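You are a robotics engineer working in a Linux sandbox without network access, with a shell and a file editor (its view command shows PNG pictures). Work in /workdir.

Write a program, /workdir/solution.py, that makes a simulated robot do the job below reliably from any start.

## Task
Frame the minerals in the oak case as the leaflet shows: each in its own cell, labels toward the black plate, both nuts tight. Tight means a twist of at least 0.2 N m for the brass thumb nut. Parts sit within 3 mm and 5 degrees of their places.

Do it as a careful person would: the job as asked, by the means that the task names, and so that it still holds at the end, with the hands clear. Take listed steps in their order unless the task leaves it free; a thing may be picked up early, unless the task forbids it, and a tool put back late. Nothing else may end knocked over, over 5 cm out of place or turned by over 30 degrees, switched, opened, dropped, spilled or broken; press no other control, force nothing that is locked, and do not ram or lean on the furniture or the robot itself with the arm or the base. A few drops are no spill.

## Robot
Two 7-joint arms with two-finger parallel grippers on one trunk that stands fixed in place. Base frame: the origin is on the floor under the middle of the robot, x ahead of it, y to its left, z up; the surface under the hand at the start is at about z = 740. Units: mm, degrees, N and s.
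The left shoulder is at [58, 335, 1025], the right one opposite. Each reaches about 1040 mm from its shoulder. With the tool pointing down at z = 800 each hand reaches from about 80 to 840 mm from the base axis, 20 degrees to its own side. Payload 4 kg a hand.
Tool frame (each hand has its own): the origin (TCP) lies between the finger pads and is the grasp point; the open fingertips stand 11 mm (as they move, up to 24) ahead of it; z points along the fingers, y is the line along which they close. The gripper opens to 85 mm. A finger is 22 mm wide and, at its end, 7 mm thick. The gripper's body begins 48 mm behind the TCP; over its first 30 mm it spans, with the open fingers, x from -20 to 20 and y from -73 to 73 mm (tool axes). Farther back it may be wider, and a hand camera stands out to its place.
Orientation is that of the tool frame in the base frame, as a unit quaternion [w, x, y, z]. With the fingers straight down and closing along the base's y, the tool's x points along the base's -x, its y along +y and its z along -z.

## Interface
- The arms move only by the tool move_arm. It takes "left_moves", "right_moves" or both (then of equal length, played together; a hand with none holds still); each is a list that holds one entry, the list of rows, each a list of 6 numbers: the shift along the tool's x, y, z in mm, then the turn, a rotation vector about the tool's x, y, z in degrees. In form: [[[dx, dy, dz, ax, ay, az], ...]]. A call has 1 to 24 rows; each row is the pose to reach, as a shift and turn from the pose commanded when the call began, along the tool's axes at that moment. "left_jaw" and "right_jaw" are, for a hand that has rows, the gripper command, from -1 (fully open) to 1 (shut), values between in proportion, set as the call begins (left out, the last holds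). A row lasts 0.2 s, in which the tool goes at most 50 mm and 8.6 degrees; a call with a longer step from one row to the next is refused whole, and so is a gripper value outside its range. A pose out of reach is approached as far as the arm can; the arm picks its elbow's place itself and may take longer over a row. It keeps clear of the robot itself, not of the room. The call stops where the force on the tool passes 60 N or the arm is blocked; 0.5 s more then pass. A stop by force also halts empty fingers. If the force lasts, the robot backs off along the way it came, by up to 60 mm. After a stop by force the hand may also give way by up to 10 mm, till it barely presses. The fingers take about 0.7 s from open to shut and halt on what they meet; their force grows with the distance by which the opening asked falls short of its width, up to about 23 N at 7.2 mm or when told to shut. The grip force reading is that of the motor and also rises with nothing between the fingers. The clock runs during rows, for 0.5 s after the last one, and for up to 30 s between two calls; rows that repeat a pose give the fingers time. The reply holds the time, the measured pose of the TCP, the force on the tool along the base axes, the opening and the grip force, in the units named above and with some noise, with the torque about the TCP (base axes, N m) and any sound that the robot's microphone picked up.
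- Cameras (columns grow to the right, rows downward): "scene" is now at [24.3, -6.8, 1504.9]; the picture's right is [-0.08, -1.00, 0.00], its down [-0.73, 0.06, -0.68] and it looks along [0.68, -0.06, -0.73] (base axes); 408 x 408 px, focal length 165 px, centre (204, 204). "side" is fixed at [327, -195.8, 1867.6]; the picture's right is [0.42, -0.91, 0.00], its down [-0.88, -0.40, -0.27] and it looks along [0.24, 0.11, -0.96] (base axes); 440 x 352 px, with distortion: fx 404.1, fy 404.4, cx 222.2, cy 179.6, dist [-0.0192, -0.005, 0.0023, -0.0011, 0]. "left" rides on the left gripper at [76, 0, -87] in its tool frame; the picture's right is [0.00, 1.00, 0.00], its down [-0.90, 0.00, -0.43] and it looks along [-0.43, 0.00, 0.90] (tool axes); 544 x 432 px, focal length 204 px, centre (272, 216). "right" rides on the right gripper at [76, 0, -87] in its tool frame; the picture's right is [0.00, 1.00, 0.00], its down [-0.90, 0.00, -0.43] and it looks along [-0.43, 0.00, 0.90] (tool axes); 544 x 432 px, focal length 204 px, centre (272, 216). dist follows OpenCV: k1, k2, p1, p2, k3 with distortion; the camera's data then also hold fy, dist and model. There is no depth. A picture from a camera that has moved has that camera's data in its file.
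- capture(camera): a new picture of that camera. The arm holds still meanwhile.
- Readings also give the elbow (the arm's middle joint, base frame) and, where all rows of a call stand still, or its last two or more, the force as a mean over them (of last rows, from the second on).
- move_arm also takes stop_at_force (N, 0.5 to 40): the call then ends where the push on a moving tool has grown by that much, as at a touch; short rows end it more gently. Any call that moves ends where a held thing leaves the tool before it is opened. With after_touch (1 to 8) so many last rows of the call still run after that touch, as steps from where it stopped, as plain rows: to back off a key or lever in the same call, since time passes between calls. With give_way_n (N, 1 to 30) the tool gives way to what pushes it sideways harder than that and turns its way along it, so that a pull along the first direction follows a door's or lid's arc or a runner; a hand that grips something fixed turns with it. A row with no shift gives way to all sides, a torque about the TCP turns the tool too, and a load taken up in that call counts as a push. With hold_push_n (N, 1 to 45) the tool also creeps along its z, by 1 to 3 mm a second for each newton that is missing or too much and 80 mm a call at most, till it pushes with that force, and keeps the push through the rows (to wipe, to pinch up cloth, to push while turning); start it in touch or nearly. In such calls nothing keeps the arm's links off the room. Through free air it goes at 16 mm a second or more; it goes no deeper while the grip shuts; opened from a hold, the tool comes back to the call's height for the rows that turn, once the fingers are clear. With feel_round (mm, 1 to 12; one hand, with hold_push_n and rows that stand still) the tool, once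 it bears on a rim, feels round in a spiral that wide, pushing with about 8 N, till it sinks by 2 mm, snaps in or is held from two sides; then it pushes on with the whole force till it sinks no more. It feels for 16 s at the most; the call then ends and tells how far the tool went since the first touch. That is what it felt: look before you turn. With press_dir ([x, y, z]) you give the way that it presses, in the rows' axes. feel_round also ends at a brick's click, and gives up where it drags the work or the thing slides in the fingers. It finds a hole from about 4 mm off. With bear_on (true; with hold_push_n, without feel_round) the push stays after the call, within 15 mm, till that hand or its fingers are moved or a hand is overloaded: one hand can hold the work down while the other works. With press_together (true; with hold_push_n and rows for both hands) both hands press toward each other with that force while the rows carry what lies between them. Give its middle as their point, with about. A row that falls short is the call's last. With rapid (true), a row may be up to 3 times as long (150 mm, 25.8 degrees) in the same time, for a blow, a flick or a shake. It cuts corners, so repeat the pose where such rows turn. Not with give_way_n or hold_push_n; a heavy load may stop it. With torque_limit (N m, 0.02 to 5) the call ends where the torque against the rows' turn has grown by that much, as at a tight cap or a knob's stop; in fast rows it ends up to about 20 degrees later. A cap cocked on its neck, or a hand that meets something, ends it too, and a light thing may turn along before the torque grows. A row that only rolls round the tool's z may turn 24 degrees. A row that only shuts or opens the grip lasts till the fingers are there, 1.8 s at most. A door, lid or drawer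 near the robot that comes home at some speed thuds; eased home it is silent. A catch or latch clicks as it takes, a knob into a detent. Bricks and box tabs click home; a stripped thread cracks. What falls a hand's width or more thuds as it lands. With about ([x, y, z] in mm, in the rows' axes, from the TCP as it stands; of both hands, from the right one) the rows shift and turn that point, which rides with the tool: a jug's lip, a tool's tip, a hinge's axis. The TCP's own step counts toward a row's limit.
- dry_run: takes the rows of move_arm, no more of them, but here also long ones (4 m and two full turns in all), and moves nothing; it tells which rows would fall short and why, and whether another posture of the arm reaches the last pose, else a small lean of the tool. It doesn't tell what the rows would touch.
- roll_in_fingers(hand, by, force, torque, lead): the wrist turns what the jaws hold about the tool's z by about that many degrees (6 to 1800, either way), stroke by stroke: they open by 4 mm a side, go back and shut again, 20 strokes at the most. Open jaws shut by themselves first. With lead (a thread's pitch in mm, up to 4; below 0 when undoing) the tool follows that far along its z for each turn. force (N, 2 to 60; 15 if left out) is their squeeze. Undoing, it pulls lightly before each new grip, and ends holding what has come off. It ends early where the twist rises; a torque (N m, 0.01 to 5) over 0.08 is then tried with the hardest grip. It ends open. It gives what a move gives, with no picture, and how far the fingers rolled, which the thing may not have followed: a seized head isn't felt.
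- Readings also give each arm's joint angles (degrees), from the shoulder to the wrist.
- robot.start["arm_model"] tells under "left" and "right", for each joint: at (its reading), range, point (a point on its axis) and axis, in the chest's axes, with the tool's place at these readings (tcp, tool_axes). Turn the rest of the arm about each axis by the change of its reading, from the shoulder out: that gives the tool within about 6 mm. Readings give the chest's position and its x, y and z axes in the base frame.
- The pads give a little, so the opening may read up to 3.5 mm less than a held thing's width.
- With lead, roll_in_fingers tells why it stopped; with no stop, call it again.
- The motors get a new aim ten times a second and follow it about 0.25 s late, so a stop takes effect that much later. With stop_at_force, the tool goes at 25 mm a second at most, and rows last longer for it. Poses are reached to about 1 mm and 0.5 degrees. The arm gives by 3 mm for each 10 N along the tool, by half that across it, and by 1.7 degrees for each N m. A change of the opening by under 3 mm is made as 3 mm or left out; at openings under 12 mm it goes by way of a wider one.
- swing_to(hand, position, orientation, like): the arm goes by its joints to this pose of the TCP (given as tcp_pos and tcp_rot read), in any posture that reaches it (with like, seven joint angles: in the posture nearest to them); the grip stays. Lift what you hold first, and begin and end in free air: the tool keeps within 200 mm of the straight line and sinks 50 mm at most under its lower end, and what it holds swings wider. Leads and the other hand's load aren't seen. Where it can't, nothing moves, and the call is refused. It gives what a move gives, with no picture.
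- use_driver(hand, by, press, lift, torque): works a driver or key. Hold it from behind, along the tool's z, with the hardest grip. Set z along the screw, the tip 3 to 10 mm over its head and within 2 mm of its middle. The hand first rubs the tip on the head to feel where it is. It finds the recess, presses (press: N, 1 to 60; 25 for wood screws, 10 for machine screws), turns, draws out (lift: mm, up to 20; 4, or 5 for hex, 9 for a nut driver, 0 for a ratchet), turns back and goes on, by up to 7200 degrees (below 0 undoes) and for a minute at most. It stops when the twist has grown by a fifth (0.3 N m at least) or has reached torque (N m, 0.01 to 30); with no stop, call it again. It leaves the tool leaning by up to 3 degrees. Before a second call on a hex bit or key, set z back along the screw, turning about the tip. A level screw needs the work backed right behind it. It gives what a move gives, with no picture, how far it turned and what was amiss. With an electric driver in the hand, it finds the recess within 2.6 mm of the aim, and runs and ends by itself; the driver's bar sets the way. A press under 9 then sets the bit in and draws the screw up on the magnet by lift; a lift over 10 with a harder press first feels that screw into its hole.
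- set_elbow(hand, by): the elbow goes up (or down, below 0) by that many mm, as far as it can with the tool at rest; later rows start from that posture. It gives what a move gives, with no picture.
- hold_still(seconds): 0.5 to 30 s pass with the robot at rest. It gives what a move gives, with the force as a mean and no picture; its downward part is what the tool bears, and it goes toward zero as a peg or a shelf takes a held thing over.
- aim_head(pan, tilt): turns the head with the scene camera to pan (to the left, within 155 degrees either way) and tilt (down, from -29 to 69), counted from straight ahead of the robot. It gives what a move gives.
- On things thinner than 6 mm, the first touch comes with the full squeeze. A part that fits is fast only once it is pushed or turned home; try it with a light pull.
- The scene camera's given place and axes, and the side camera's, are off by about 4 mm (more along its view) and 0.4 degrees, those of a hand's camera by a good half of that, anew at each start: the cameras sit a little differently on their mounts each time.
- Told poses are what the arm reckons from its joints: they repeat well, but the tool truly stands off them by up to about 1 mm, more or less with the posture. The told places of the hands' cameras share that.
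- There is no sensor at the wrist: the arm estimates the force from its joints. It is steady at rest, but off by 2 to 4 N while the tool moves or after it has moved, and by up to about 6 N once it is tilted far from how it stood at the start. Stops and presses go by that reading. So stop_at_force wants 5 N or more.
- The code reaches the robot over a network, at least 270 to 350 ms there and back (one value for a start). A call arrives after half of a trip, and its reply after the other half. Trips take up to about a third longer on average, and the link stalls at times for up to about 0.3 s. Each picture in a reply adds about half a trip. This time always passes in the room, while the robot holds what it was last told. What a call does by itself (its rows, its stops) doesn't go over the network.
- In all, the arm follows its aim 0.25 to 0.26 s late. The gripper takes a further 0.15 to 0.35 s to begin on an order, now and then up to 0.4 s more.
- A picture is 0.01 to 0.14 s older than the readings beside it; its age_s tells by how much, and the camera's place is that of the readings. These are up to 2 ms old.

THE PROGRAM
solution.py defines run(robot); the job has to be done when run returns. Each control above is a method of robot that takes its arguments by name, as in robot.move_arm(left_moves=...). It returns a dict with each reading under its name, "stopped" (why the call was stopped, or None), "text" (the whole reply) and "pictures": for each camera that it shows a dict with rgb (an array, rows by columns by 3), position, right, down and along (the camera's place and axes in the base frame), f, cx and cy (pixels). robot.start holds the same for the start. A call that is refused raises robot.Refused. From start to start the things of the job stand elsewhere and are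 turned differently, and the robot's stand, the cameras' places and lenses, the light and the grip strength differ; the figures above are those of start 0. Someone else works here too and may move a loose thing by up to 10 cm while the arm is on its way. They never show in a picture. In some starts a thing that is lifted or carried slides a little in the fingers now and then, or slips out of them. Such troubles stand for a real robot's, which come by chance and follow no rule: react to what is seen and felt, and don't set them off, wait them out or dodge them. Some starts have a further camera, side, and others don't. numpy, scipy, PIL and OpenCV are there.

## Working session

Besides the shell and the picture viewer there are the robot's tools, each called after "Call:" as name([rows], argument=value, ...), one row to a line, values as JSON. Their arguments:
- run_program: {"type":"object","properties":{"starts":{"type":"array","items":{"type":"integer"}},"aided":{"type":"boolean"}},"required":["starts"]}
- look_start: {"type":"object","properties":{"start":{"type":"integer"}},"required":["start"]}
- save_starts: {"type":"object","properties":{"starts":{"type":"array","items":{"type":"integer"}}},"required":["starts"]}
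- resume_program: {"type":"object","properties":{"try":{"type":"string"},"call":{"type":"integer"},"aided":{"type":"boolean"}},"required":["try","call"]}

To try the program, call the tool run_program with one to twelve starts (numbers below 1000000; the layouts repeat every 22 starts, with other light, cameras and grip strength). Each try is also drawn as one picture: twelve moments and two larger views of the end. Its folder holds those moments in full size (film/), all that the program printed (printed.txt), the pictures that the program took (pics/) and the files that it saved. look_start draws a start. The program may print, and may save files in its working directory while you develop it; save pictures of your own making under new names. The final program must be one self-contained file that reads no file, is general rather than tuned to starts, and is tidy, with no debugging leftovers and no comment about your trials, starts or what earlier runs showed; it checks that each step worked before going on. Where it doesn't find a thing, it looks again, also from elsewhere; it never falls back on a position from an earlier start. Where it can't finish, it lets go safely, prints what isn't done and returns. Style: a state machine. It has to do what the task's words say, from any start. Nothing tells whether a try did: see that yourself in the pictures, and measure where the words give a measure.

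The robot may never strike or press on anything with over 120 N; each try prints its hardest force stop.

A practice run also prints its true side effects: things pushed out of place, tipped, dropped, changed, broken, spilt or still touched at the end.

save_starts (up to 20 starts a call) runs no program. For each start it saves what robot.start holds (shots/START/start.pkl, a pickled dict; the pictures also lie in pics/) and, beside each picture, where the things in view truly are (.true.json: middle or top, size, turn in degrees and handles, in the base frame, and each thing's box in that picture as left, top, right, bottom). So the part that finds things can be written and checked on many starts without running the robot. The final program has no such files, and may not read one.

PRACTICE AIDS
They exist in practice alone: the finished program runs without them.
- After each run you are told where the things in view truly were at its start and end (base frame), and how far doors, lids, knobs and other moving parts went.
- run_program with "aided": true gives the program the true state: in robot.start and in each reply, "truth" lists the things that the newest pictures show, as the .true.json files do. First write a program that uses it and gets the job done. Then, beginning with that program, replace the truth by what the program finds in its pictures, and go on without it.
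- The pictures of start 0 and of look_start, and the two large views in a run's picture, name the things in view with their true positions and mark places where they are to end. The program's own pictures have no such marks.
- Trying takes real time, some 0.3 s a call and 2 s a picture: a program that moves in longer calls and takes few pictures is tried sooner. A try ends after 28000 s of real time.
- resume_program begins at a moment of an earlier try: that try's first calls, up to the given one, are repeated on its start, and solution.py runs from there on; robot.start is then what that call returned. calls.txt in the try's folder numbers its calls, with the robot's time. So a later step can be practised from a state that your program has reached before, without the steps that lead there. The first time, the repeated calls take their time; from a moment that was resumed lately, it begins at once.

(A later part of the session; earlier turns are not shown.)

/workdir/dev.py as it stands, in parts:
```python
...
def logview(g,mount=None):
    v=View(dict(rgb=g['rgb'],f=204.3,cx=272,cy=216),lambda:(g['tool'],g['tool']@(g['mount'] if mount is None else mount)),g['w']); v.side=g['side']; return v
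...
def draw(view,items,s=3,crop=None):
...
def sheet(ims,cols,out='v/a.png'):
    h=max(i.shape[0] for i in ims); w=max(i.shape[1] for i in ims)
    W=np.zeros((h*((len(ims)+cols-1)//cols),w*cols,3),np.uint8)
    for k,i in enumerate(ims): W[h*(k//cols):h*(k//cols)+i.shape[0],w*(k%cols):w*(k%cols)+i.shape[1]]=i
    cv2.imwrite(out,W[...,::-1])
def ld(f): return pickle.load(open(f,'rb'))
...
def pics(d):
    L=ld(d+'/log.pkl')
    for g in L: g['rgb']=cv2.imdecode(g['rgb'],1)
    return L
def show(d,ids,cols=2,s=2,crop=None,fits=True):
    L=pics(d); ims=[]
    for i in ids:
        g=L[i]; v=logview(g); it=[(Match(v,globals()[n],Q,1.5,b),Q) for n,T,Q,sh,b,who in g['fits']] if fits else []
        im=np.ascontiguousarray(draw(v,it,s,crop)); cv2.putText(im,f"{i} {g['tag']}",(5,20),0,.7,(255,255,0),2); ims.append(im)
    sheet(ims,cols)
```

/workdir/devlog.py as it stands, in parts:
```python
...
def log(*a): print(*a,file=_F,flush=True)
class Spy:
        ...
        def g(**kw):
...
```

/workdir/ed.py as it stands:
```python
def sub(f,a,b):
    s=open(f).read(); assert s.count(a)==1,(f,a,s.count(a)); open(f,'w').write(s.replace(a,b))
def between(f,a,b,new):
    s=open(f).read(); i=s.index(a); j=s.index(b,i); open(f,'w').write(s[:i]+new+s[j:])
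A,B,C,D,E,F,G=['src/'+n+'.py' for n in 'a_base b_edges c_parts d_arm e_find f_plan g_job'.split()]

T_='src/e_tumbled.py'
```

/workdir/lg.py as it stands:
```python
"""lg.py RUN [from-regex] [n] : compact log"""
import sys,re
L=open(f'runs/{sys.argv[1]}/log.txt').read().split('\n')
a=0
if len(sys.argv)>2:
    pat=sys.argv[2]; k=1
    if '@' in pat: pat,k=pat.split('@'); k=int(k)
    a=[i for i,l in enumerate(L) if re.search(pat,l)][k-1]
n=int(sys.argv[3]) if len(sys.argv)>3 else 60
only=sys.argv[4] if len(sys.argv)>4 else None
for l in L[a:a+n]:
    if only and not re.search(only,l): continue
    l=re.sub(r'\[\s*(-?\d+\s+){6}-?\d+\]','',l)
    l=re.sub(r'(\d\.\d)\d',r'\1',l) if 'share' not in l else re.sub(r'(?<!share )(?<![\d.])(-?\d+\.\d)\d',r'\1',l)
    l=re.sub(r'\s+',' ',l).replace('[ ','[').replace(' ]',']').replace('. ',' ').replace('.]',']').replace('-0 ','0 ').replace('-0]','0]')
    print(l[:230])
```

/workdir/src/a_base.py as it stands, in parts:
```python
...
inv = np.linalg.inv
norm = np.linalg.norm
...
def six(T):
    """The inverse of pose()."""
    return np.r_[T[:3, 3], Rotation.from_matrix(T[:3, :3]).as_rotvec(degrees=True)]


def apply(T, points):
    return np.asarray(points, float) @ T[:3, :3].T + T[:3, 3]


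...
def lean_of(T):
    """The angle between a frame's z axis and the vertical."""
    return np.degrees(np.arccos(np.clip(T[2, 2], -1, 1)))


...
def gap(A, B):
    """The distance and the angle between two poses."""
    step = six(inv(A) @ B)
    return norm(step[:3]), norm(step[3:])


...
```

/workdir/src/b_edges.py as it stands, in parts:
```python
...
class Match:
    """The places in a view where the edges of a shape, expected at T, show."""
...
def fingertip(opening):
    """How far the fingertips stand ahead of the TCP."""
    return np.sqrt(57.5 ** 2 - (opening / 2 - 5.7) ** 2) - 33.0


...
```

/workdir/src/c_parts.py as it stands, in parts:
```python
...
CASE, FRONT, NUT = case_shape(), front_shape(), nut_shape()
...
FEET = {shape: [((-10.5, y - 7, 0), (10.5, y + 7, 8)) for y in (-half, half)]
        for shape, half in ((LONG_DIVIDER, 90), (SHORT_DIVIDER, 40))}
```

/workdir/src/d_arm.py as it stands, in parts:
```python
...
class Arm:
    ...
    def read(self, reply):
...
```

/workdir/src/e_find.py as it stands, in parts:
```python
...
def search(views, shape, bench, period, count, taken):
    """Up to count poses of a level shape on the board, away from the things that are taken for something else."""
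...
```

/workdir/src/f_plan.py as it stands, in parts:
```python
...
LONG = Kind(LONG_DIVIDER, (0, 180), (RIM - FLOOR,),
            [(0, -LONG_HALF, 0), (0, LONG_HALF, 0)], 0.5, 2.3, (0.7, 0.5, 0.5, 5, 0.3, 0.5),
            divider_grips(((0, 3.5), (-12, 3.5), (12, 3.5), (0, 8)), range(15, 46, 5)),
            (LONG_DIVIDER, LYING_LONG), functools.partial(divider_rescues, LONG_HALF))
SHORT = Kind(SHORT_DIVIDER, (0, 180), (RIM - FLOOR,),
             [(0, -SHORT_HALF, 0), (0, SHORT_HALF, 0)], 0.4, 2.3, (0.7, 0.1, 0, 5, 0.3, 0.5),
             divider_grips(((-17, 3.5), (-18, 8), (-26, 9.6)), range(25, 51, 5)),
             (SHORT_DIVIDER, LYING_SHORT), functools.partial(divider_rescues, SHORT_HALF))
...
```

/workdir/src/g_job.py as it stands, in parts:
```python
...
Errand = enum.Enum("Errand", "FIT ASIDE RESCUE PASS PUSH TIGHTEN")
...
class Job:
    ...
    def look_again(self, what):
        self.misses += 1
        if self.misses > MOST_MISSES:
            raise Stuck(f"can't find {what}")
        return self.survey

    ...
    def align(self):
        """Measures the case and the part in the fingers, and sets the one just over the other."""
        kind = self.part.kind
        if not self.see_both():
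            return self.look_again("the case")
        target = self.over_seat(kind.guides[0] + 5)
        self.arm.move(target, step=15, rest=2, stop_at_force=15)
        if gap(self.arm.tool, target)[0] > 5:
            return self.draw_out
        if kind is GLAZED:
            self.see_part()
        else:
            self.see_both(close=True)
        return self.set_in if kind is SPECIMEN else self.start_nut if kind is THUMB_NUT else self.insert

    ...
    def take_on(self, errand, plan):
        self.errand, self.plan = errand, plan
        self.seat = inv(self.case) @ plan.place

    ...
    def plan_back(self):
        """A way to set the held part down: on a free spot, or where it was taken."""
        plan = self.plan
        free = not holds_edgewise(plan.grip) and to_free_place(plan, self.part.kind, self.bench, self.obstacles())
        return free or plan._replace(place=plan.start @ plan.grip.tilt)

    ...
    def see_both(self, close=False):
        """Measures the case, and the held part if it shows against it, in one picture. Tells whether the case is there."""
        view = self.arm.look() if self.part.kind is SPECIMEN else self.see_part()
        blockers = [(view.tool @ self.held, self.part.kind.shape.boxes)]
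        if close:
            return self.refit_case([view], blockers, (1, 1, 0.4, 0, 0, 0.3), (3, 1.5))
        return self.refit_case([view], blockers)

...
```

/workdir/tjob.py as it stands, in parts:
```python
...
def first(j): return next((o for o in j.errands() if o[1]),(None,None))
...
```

```bash
cd /workdir && grep -h "see_part \(SHORT\|LONG\)" runs/04[2-5]_*/log.txt | python -c "
import sys,re
import numpy as np
n=0
for l in sys.stdin:
    m=re.search(r'share ([\d.]+) n (\d+) d \[(.*?)\] inhand \[(.*?)\] seat \[(.*?)\](.*)',l)
    d=np.array(m[3].split(),float); ih=np.array(m[4].split(),float); n+=1
    if np.linalg.norm(d[3:])>4: print(l.split()[0],l.split()[2],m[1],m[2],d.round(1),ih.round(1),np.array(m[5].split(),float).round(1),m[6])
print(n)
"; python lg.py 045_start226 'lift long' 40
```

```text
pic22 LONG_DIVIDER 0.92 96 [ 0.1 -1.1 -0.2 -5.2  0.   0.1] [ 0.1 -1.1 -0.2 -5.2  0.   0.1] [ 0.4 -0.8 85.3 -5.1  0.2  0.1]  TRUE tilt 0 foot 85 yaw -0
pic27 LONG_DIVIDER 0.98 96 [ 0.  -1.7 -0.2 -7.4 -0.  -0. ] [-0.  -1.7 -0.8 -8.1 -0.   0.2] [-0.1 -1.4 84.4 -7.4  0.2 -0.5]  TRUE tilt 1 foot 77 yaw -0
pic76 SHORT_DIVIDER 0.95 62 [ -0.6  -3.   -3.7 -11.3   0.    1.2] [ -0.6  -2.2  -3.2 -11.3   0.    1.2] [ -0.2  -2.1  80.6 -11.3  -0.1   1.2]  TRUE tilt 7 foot 67 yaw -0
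pic79 SHORT_DIVIDER 0.98 62 [ 0.5  0.9  1.5  4.2  0.  -0.5] [-0.4 -1.3 -2.1 -8.   0.2  1.5] [ 0.4  1.3 29.1  4.   0.1 -0.5]  TRUE tilt 20 foot -1 yaw -0
pic80 SHORT_DIVIDER 0.85 62 [ 1.8 -1.3 -1.8 -5.1 -0.  -2.9] [  1.4  -2.7  -3.7 -13.1  -0.1  -1.4] [ 2.1 -0.9 83.3 -5.  -0.2 -2.7]  TRUE tilt 14 foot 63 yaw -0
pic86 SHORT_DIVIDER 0.98 62 [ 0.6 -1.1 -1.6 -4.5 -0.  -0.8] [  1.4  -4.5  -5.3 -18.8  -0.2  -2. ] [ 0.4  0.9 45.2 -4.2 -0.1 -0.8]  TRUE tilt 12 foot 22 yaw -1
795
lift long divider [404s]
 #51 lift r 179.8 [700.4 -118.5 804.5] [11.2 -12.1 87.3] F [-1.2 -1.5 -2.2] w 3.9 20.0 
carry long divider [406s]
 #52 carry r 181.4 [700.3 -118.8 863.5] [11.3 -12.1 87.4] F [0.5 -1 -1.6] w 3.9 20.2 
 #53 carry r 182.8 [658.6 -116.6 865.4] [11.4 -12.1 87.4] F [0 -1.4 -0.1] w 3.9 19.9 
 DROP 0.36297750176505
 #54 carry r 184.2 [596.2 -113.7 869.1] [11.6 -12.1 87.4] F [-0.2 -0.9 -1.3] w 17.9 0.1 
 #55 carry r 185.4 [596.5 -113.9 868.6] [11.6 -11.9 87.3] F [-0.4 -0.8 -1.6] w 17.9 0.1 
 #56 carry r 187.9 [596.5 -113.9 868.6] [11.6 -11.9 87.3] F [-0.4 -0.8 -1.6] w 0.0 18.3 
 SLIPPED
recover long divider [416s]
 #57 rise<recover r 189.5 [596.2 -114 909.2] [11.7 -11.9 87.3] F [0 -1 -0.2] w 0.0 18.8 
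survey long divider [418s]
 #58 jaws<survey r 192.2 [596.3 -114 909.3] [11.6 -11.9 87.3] F [-0.1 -1.1 -0.1] w 85.1 0.0 
 #59 swing<survey r 201.0 [429.8 -60.2 989.9] [-0.1 -29.8 0.1] F [0.1 -2.9 0.3] w 85.1 0.0 
 #61 swing<survey r 207.0 [430.2 -350.1 989.9] [0.2 -30 0.1] F [-0.6 -1.3 -0.4] w 85.1 0.1 
 #63 swing<survey r 210.6 [560.2 -209.7 949.4] [-0.2 -25 0] F [-0.8 -2.1 0.5] w 85.1 0.0 
 #65 swing<survey r 215.9 [339.8 50.1 969.7] [0 -34.8 -0.1] F [-0.1 -2 0] w 85.1 0.0 
 #67 swing<use<survey r 223.3 [349.7 -400.2 1029.9] [-0.1 -0.2 -0.2] F [0.4 -0.1 -0.7] w 85.1 0.1 
 #68 swing<survey l 227.8 [430 159.6 989.8] [0.2 -29.9 -0.1] F [-0.3 -0.4 1] w 85.1 0.1 
 #70 swing<survey l 232.9 [429.9 345.2 990.3] [-0.2 -29.7 0] F [1.8 0.3 -1] w 85.1 0.1 
 #72 swing<survey l 235.4 [560 309.5 949.8] [0.1 -24.8 -0.1] F [1.2 -0.7 -0.2] w 85.1 0.0 
 #74 swing<survey l 242.0 [339.8 50.3 970.1] [0.3 -35 0.1] F [0.2 -0.9 0] w 85.1 0.2 
find_parts long divider [455s]
 case [575.6 -106.5 748.7 -2.0] 
 long divider None 
 short divider [749.9 -272.9 177.9] 
 short divider [755.6 -112.9 178] 
 short divider [761.3 46.9 177.9] 
 amethyst [613.0 294.0 0.8] 
 pyrite [518.5 121.0 -6.0] 
 malachite [697.8 202.7 -0.0] 
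 rose quartz [524.9 297.1 2.8] 
 jasper [606.5 117.7 -3.9] 
 lapis [694.6 114.6 1.9] 
 calcite [521.7 209.0 -7.1] 
 obsidian [609.6 205.9 -1.0] 
 glazed front [623.1 -453.4 87.9] 
 thumb nut [533.1 -320.2 0] 
 thumb nut [608.0 -322.9 0]
```

```bash
cd /workdir && grep -l "pic22 see_part LONG_DIVIDER share 0.92" runs/04[2-5]_*/log.txt; grep -l "pic27 see_part LONG_DIVIDER share 0.98 n 96 d \[ 0.0[0-9] *-1.[67]" runs/04[2-5]_*/log.txt;  grep "see_part LONG" runs/044_start214/log.txt | cut -c1-260 | sed 's/  */ /g'; python -c "
exec(open('dev.py').read())
show('runs/044_start214',[26,27,28],cols=3,s=3,crop=(172,0,372,330))"
```

```text
runs/042_start7/log.txt
runs/044_start219/log.txt
runs/044_start214/log.txt
 pic22 see_part LONG_DIVIDER share 1.00 n 86 d [-0.09 0.29 -0.02 0.26 -0. 0.13] inhand [-0.09 0.58 -0.32 0.26 -0. 0.13] seat [ 0.49 -0.4 85.63 0.45 0.37 0.05] TRUE tilt 1 foot 85 yaw 0
 pic23 see_part LONG_DIVIDER share 1.00 n 86 d [ 0.01 0.1 -0.04 0.44 0. 0.01] inhand [-0.08 0.68 -0.36 0.71 -0. 0.14] seat [ 0.26 0.6 44.97 0.4 -0.13 0.11] TRUE tilt 0 foot 45 yaw 0
 pic24 see_part LONG_DIVIDER share 1.00 n 88 d [ 0.04 -0.6 -0.11 -1.32 0. 0.28] inhand [-0.04 0.08 -0.48 -0.61 -0. 0.42] seat [ 0.11 -0.36 35.86 -1.34 0.08 -0.16] TRUE tilt 0 foot 33 yaw -1
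 pic25 see_part LONG_DIVIDER share 1.00 n 88 d [0.01 0.01 0. 0.14 0. 0.02] inhand [-0.03 0.09 -0.48 -0.47 -0. 0.43] seat [ 0.02 -0.49 32.67 -1.21 0.09 -0.15] TRUE tilt 0 foot 30 yaw -1
 pic26 see_part LONG_DIVIDER share 1.00 n 88 d [-0. -0.04 -0.07 -0.23 -0. -0.24] inhand [-0.04 0.06 -0.55 -0.7 -0. 0.19] seat [ 0.09 0.06 22.83 -0.19 0.23 0.07] TRUE tilt 1 foot 19 yaw 0
 pic27 see_part LONG_DIVIDER share 0.98 n 96 d [ 0.02 -1.72 -0.22 -7.43 -0. -0.04] inhand [-0.01 -1.67 -0.76 -8.13 -0.02 0.15] seat [-0.07 -1.42 84.43 -7.41 0.25 -0.46] TRUE tilt 1 foot 77 yaw -0
 pic28 see_part LONG_DIVIDER share 0.95 n 96 d [-0.04 -0.29 -0.09 -1.09 -0. -0.05] inhand [-0.05 -1.97 -0.8 -9.22 -0.02 0.09] seat [ 0.64 -0.47 45.13 -1.16 -0.5 -0.15] TRUE tilt 7 foot 22 yaw 0
 pic52 see_part LONG_DIVIDER share 1.00 n 86 d [-0.06 0.15 -0.05 0.13 -0. 0.14] inhand [-0.06 -0.09 0.08 0.13 -0. 0.14] seat [ 2.34 -0.12 84.52 0.24 -0.28 -0.25] TRUE tilt 0 foot 84 yaw -0
 pic53 see_part LONG_DIVIDER share 1.00 n 86 d [-0. 0.12 -0.05 0.43 -0. 0. ] inhand [-0.06 0.03 0.03 0.55 -0. 0.14] seat [-0.03 0.08 44.63 0.35 0.04 0.09] TRUE tilt 0 foot 45 yaw 0
 pic54 see_part LONG_DIVIDER share 1.00 n 86 d [ 0.02 -0.07 0.01 -0.53 0. 0.32] inhand [-0.04 -0.05 0.04 0.02 -0. 0.46] seat [-0.37 -0.24 35.93 -0.65 -0.19 -0.06] TRUE tilt 0 foot 35 yaw 0
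 pic55 see_part LONG_DIVIDER share 1.00 n 86 d [-0.03 0.24 0.04 1.23 -0. -0.12] inhand [-0.08 0.2 0.07 1.25 0. 0.34] seat [ 0.14 0.22 23.66 1.09 -0.12 -0.18] TRUE tilt 0 foot 23 yaw 0
```

View /workdir/v/a.png

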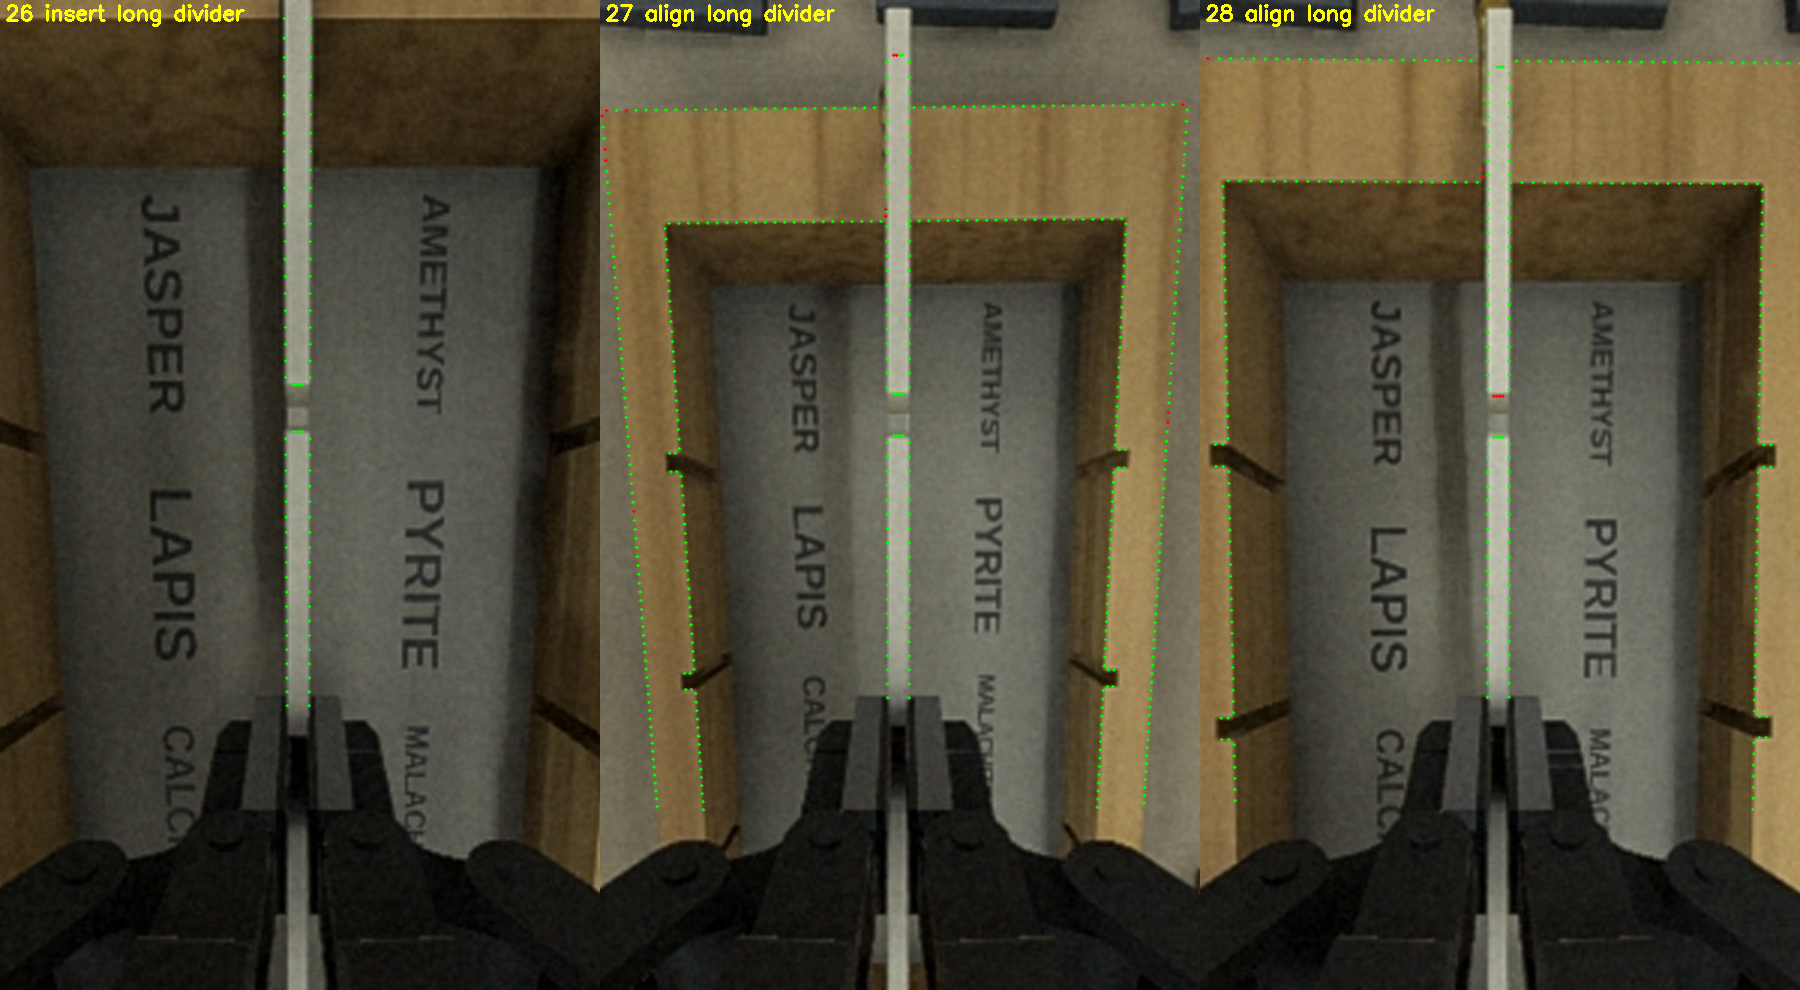

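```bash
cd /workdir && for r in 042_start7 044_start219; do grep "see_part LONG\|draw_out long" runs/$r/log.txt | cut -c1-260 | sed 's/  */ /g' | head -12; echo; done; cat > t.py <<'EOF'
import glob,re,numpy as np
out=[]
for f in glob.glob('runs/04[0-5]_*/log.txt'):
    st=''
    for l in open(f):
        if not l.startswith(' '): st=l; k=0
        if st.startswith('align') and re.search('see_part (SHORT|LONG)',l):
            m=re.search(r'share ([\d.]+) n (\d+) d \[(.*?)\] inhand \[(.*?)\] seat \[(.*?)\](.*)',l); k+=1
            if k==1: out.append((round(float(np.linalg.norm(np.array(m[3].split(),float)[3:])),1),f[5:-8],l.split()[0],l.split()[2],m[1]))
out.sort(reverse=True); print(len(out),*out[:14],sep='\n')
EOF
python t.py
```

```text
 pic22 see_part LONG_DIVIDER share 0.92 n 96 d [ 0.11 -1.08 -0.2 -5.17 0.01 0.11] inhand [ 0.11 -1.12 -0.2 -5.17 0.01 0.11] seat [ 0.37 -0.84 85.29 -5.11 0.23 0.09] TRUE tilt 0 foot 85 yaw -0
 pic23 see_part LONG_DIVIDER share 0.92 n 96 d [-0.24 0.6 0.04 2.55 -0.01 0.12] inhand [-0.13 -0.52 -0.21 -2.61 0. 0.22] seat [-0.54 0.35 44.96 2.39 -0.17 -0.18] TRUE tilt 5 foot 34 yaw 0
 pic24 see_part LONG_DIVIDER share 0.94 n 96 d [ 0.03 -0.42 -0.05 -1.41 0. 0.17] inhand [-0.09 -0.94 -0.24 -4.02 0.01 0.39] seat [-0.73 0.13 36.07 -1.44 -0.18 0.09] TRUE tilt 3 foot 31 yaw -0
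 pic25 see_part LONG_DIVIDER share 1.00 n 92 d [-0.06 0.78 0.08 3.28 -0. -0.24] inhand [-0.16 -0.16 -0.21 -0.74 0.01 0.15] seat [-0.44 0.75 33.31 1.87 -0.18 -0.19] TRUE tilt 3 foot 28 yaw 0
 pic26 see_part LONG_DIVIDER share 0.97 n 96 d [ 0.05 0.03 -0.05 -0.19 0. 0.17] inhand [-0.11 -0.13 -0.26 -0.93 0.01 0.32] seat [-0.23 0.71 32.64 1.41 -0.07 -0.18] TRUE tilt 3 foot 27 yaw 0
 pic27 see_part LONG_DIVIDER share 1.00 n 90 d [-0.05 0.35 0.03 1.67 -0. -0.23] inhand [-0.16 0.22 -0.24 0.74 0.01 0.09] seat [-0.47 0.18 22.65 1.81 0.12 -0.12] TRUE tilt 1 foot 20 yaw -0

 pic22 see_part LONG_DIVIDER share 0.92 n 96 d [ 0.23 -0.23 -0.07 -1.21 0.01 0.07] inhand [ 0.23 -0.07 -0.27 -1.21 0.01 0.07] seat [ 0.09 -0.4 84.32 -1.23 -0.05 0.05] TRUE tilt 0 foot 84 yaw 0
 pic23 see_part LONG_DIVIDER share 0.95 n 96 d [ 0.02 0.06 -0.02 0.39 0. 0.03] inhand [ 0.26 -0.01 -0.29 -0.82 0.01 0.1 ] seat [ 0.15 0.37 44.86 0.09 -0.13 0.19] TRUE tilt 1 foot 43 yaw -0
 pic24 see_part LONG_DIVIDER share 1.00 n 92 d [-0.16 0.08 -0.01 0.63 -0.01 0.38] inhand [ 0.1 0.07 -0.3 -0.19 0.01 0.48] seat [-0.34 0.23 35.93 0.51 -0.11 -0.08] TRUE tilt 1 foot 34 yaw 0
 pic25 see_part LONG_DIVIDER share 1.00 n 92 d [ 0.06 0.05 -0.01 0.43 0. -0.34] inhand [ 0.16 0.11 -0.3 0.24 0.01 0.15] seat [-0.13 0.21 22.8 0.44 -0.05 0.07] TRUE tilt 0 foot 22 yaw 0

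213
(11.3, '045_start226', 'pic76', 'SHORT_DIVIDER', '0.95')
(7.4, '044_start214', 'pic27', 'LONG_DIVIDER', '0.98')
(5.9, '045_start226', 'pic80', 'SHORT_DIVIDER', '0.85')
(5.2, '042_start7', 'pic22', 'LONG_DIVIDER', '0.92')
(4.5, '041_start8', 'pic36', 'SHORT_DIVIDER', '1.00')
(3.6, '043_start205', 'pic22', 'LONG_DIVIDER', '0.96')
(3.6, '043_start201', 'pic40', 'SHORT_DIVIDER', '0.98')
(2.8, '044_start218', 'pic32', 'LONG_DIVIDER', '0.96')
(2.7, '045_start237', 'pic57', 'SHORT_DIVIDER', '1.00')
(2.6, '044_start220', 'pic52', 'SHORT_DIVIDER', '1.00')
(2.6, '043_start210', 'pic32', 'LONG_DIVIDER', '1.00')
(2.5, '043_start201', 'pic32', 'LONG_DIVIDER', '0.96')
(2.4, '042_start15', 'pic22', 'LONG_DIVIDER', '0.98')
(2.4, '041_start14', 'pic68', 'SHORT_DIVIDER', '1.00')
```

```bash
cd /workdir && python -c "
exec(open('dev.py').read())
ims=[]
for d,i in (('042_start7',22),('042_start7',23),('043_start205',22),('044_start219',22),('043_start201',32),('041_start8',36),('043_start201',40)):
    try: g=pics('runs/'+d)[i]
    except Exception as e: print(d,e); continue
    v=logview(g); it=[(Match(v,globals()[n],Q,1.5,b),Q) for n,T,Q,sh,b,who in g['fits'] if 'DIV' in n]
    ims.append(draw(v,it,4,(242,0,302,250)))
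sheet(ims,7)"; grep "see_part LONG" runs/043_start205/log.txt runs/043_start201/log.txt| cut -c1-280 | sed 's/  */ /g'; grep "PLAN long" runs/042_start7/log.txt runs/043_start205/log.txt runs/043_start201/log.txt runs/044_start219/log.txt
```

```text
runs/043_start205/log.txt: pic22 see_part LONG_DIVIDER share 0.96 n 96 d [-0.03 -0.79 -0.18 -3.56 -0. -0.01] inhand [-0.03 -0.4 -0.47 -3.56 -0. -0.01] seat [-0.14 0.01 84.29 -3.89 0.05 0.14] TRUE tilt 0 foot 83 yaw -0
runs/043_start205/log.txt: pic23 see_part LONG_DIVIDER share 1.00 n 92 d [-0.05 0.37 -0. 2.89 -0. 0.11] inhand [-0.09 -0.03 -0.5 -0.67 0. 0.1 ] seat [ 0.18 0.26 45.16 3.08 -0.31 -0.15] TRUE tilt 4 foot 37 yaw -0
runs/043_start205/log.txt: pic24 see_part LONG_DIVIDER share 1.00 n 92 d [-0.02 0.02 -0.05 0.15 -0. 0.25] inhand [-0.11 -0.01 -0.56 -0.52 0. 0.35] seat [-0.31 -0.15 36.35 -0. 0.06 -0.11] TRUE tilt 0 foot 36 yaw -0
runs/043_start205/log.txt: pic25 see_part LONG_DIVIDER share 1.00 n 92 d [-0.02 -0.02 -0.06 -0.06 -0. -0.28] inhand [-0.13 -0.03 -0.62 -0.58 -0. 0.07] seat [ 0.43 -0.08 22.78 -0.05 0.05 0.09] TRUE tilt 0 foot 23 yaw -0
runs/043_start201/log.txt: pic32 see_part LONG_DIVIDER share 0.96 n 92 d [ 0.1 -0.15 -0.07 -2.53 0. 0.05] inhand [ 0.1 -0.4 -0.35 -2.53 0. 0.05] seat [-0.21 0.44 84.52 -2.06 0.25 -0.12] TRUE tilt 1 foot 83 yaw -1
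runs/043_start201/log.txt: pic33 see_part LONG_DIVIDER share 1.00 n 92 d [ 0.03 0.27 -0.02 0.71 0. 0.07] inhand [ 0.13 -0.14 -0.38 -1.81 0.01 0.12] seat [ 0.32 0.14 45.07 0.59 -0.06 0.08] TRUE tilt 3 foot 39 yaw -1
runs/043_start201/log.txt: pic34 see_part LONG_DIVIDER share 1.00 n 90 d [0.05 0.31 0. 1.22 0. 0.26] inhand [ 0.18 0.17 -0.39 -0.6 0.01 0.37] seat [-0.25 -0.16 36.68 1.07 -0.08 -0.01] TRUE tilt 2 foot 33 yaw -1
runs/043_start201/log.txt: pic35 see_part LONG_DIVIDER share 1.00 n 90 d [-0.01 -0. -0.05 -0.12 -0. -0.06] inhand [ 0.17 0.17 -0.43 -0.72 0.01 0.31] seat [ 0.06 0.24 33.73 0.97 -0.08 -0.1 ] TRUE tilt 2 foot 30 yaw -1
runs/043_start201/log.txt: pic36 see_part LONG_DIVIDER share 1.00 n 90 d [-0.11 -0.04 -0.04 -0.01 -0. -0.3 ] inhand [ 0.06 0.13 -0.47 -0.73 0.01 0.02] seat [-0.14 -0.03 22.8 -0.04 0.05 0.11] TRUE tilt 1 foot 21 yaw 0
runs/042_start7/log.txt:  PLAN long divider right aside FIT w 4/18 cost 5.0 tip [0.   0.   6.35] pitch 15 tilt 0 lean 15>15 to [0. 0. 6. 0. 0. 0.] yaw pick 94 put 94 slack 74 194
runs/043_start205/log.txt:  PLAN long divider right aside FIT w 4/18 cost 5.0 tip [0.   0.   6.35] pitch 15 tilt 0 lean 15>15 to [ 0.  0.  6.  0.  0. -0.] yaw pick 94 put 94 slack 77 196
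runs/043_start201/log.txt:  PLAN long divider right aside FIT w 4/18 cost 5.0 tip [0.   0.   6.35] pitch 15 tilt 0 lean 15>15 to [-0.  0.  6.  0.  0.  0.] yaw pick 94 put 95 slack 69 189
runs/043_start201/log.txt:  PLAN long divider right aside FIT w 4/18 cost 5.0 tip [0.   0.   6.35] pitch 15 tilt 0 lean 15>15 to [-0.  0.  6.  0.  0.  0.] yaw pick 94 put 95 slack 69 189
runs/044_start219/log.txt:  PLAN long divider right aside FIT w 4/18 cost 5.0 tip [0.   0.   6.35] pitch 15 tilt 0 lean 15>15 to [-0.  0.  6.  0.  0. -0.] yaw pick 85 put 85 slack 73 191
```

View /workdir/v/a.png

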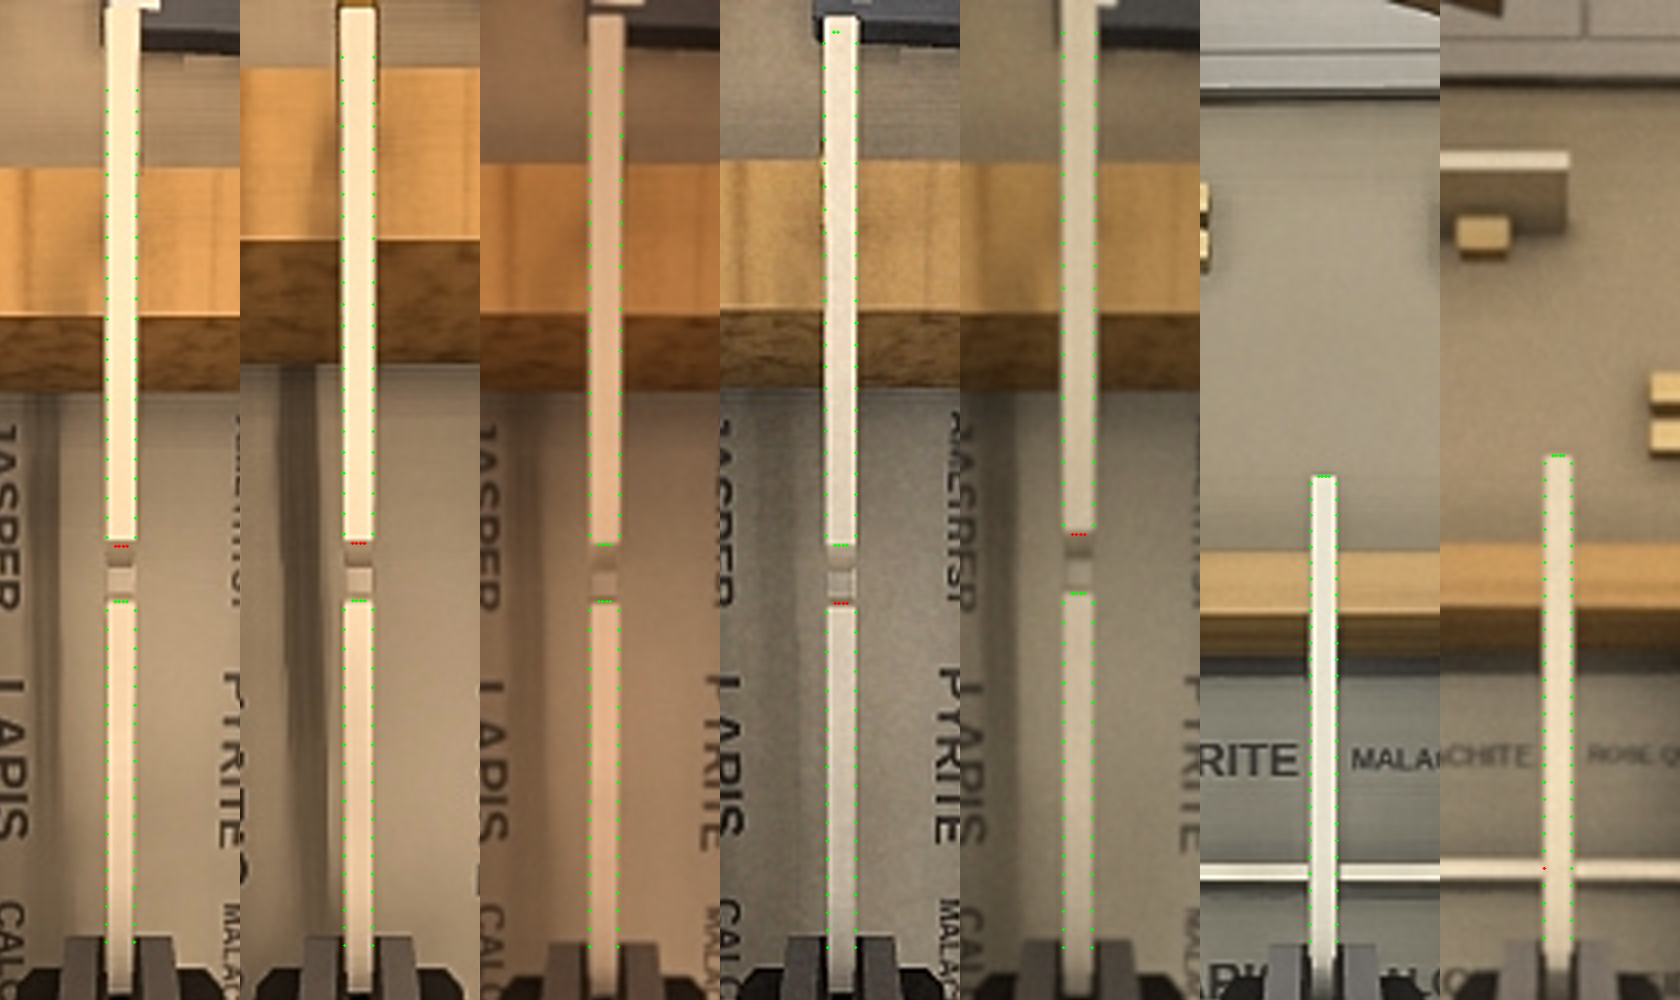

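```bash
cd /workdir && cat > t.py <<'EOF'
from ed import *
sub(F,"(0, 8)), range(15, 46, 5)),","(0, 8)), range(20, 46, 5)),")
sub(G,'''        """Measures the case and the part in the fingers, and sets the one just over the other."""
        kind = self.part.kind
        if not self.see_both():
            return self.look_again("the case")
''','''        """Measures the case and the held part, and sets the one just over the other. A divider that has slid is taken afresh."""
        kind, before = self.part.kind, self.held
        if not self.see_both():
            return self.look_again("the case")
        if kind.shape in FEET and gap(before, self.held)[1] > 6.5:
            self.take_on(Errand.ASIDE, self.plan_back())
            return self.carry
''')
EOF
python t.py; cat > t.py <<'EOF'
exec(open('tjob.py').read().split("if __name__")[0])
print([d(j,first(j)[1]) for j in map(mkjob,range(22)) if not setattr(j,'part',j.parts[0])])
import glob
cases=[]
for r in sorted(glob.glob('runs/04[1-5]_*')):
    try: L=pics(r)
    except Exception as e: continue
    for i,g in enumerate(L):
        for n,T,Q,sh,b,who in g['fits']:
            if n=='FRONT' and who=='see_part':
                t=[t for t in g['truth'] or [] if 'glazed' in t['name']]
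                cases.append(dict(run=r[5:],i=i,g={k:g[k] for k in('tool','mount','w','side','tag')},jpg=cv2.imencode('.jpg',g['rgb'],[cv2.IMWRITE_JPEG_QUALITY,97,cv2.IMWRITE_JPEG_SAMPLING_FACTOR,cv2.IMWRITE_JPEG_SAMPLING_FACTOR_444])[1],T=T,Q=Q,sh=sh,b=b,t=t[0] if t else None))
pickle.dump(cases,open('front.pkl','wb')); print(len(cases))
for c in cases:
    if c['sh']<0.8:
        t=c['t']; print(c['run'],c['i'],c['g']['tag'][:6],round(c['sh'],2),six(inv(c['T'])@c['Q']).round(1),t and (apply(c['Q'],7*Z)-t['centre']).round(1),t and t['tilt'],round(lean_of(c['Q']),1))
EOF
python t.py; ls -la front.pkl
```

```text
['R90/20', 'R90/20', 'L-90/20', 'R90/20', 'R90/20', 'R90/20', 'R90/20', 'R90/20', 'R90/20', 'R90/20', 'L-90/20', 'R90/20', 'R90/20', 'R90/20', 'R90/20', 'R90/20', 'R90/20', 'R90/20', 'R90/20', 'R90/20', 'L-90/20', 'R90/20']
136
042_start2 141 align  0.53 [-0.3 -1.4 -2.   1.6  1.5  0.2] [ 0.8 -2.7  0.5] 2 2.0
042_start21 111 align  0.49 [-0.7 -1.1  2.2 -1.   0.5 -0.2] [-0.2 -1.   4.8] 2 1.3
042_start21 112 align  0.45 [ 0.3  0.1 -0.3 -0.6  0.6  0.3] [-0.5 -1.3  4.7] 2 1.1
044_start211 148 align  0.67 [-1.4 -1.7  1.6 -0.7  0.3 -0.6] [-1.2 -1.9  4.4] 2 1.2
045_start222 157 align  0.64 [-1.3 -2.6  3.  -0.3 -0.1 -0.5] [ 0.5 -2.2  5.8] 1 0.5
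045_start222 158 align  0.51 [ 0.2  1.2 -0.3 -1.4  0.5  0.2] [ 0.8 -0.9  4.9] 1 1.0
045_start223 240 align  0.57 [-0.3 -1.3 -2.6  0.1  0.   0.4] [ 0.1 -3.3  3.5] 3 0.4
045_start223 241 align  0.43 [-1.3 -0.1  2.5 -1.4  2.3 -0.4] [-0.3 -2.9  5.9] 4 2.5
045_start223 242 insert 0.75 [ 1.   1.8 -1.2  0.1 -1.2 -0.8] [-1.1  0.1 -5.3] 7 1.3
045_start224 179 align  0.69 [-0.9 -1.1  1.  -0.4  0.9 -0.1] [-0.3 -2.5  3.3] 2 1.0
045_start228 153 align  0.53 [-0.7 -2.1  0.9  0.5 -1.1 -0. ] [-1.1 -3.4  4.1] 3 1.1
045_start228 154 align  0.4 [ 0.2  1.  -0.2 -0.4 -0.6  0.2] [-0.1 -2.   4.6] 4 0.6
045_start228 155 insert 0.53 [-0.6  2.4  2.2 -2.7  3.  -0. ] [0.1 0.7 5.5] 4 4.4
045_start228 156 insert 0.55 [-0.   0.5 -0.1 -0.3  0.1 -0. ] [0.4 1.2 5.9] 4 4.5
045_start228 157 align  0.65 [-0.7 -2.1  0.4 -0.4  0.9 -0.2] [-1.1 -1.7  8.6] 3 0.9
-rw-r--r-- 1 agent agent 14605580 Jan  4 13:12 front.pkl
```

```bash
cd /workdir && cat > t.py <<'EOF'
exec(open('tjob.py').read().split("if __name__")[0])
cases=ld('front.pkl')
for c in cases:
    c['v']=logview({**c['g'],'rgb':cv2.imdecode(c['jpg'],1)}); c['pads']=apply(inv(c['T'])@c['g']['tool'],(fingertip(14)-6)*Z)
ims=[]
for c in cases:
    if (c['run'],c['i']) in (('045_start228',153),('045_start223',240),('045_start222',157),('042_start21',111)):
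        ims.append(draw(c['v'],[(Match(c['v'],FRONT,c['Q'],1.5,c['b']),c['Q'])],2,(80,0,464,400)))
        print(six(inv(c['g']['tool'])@c['T']),c['pads'],apply(inv(c['T']),c['v'].camera[:3,3]))
sheet(ims,2)
EOF
python t.py
```

```text
[ -3.15  67.    33.17 116.4  116.4   20.53] [-67.    -2.07  14.88] [-66.73  30.8  138.74]
[ -2.36  67.    32.84 116.4  116.4   20.53] [-67.    -2.69  14.3 ] [-69.55  32.31 143.6 ]
[ -3.62  67.    31.85 116.4  116.4   20.53] [-67.    -1.17  13.8 ] [-67.09  32.06 138.51]
[ -2.79  67.    32.94 116.4  116.4   20.53] [-67.    -2.32  14.54] [-68.52  31.94 145.  ]
```

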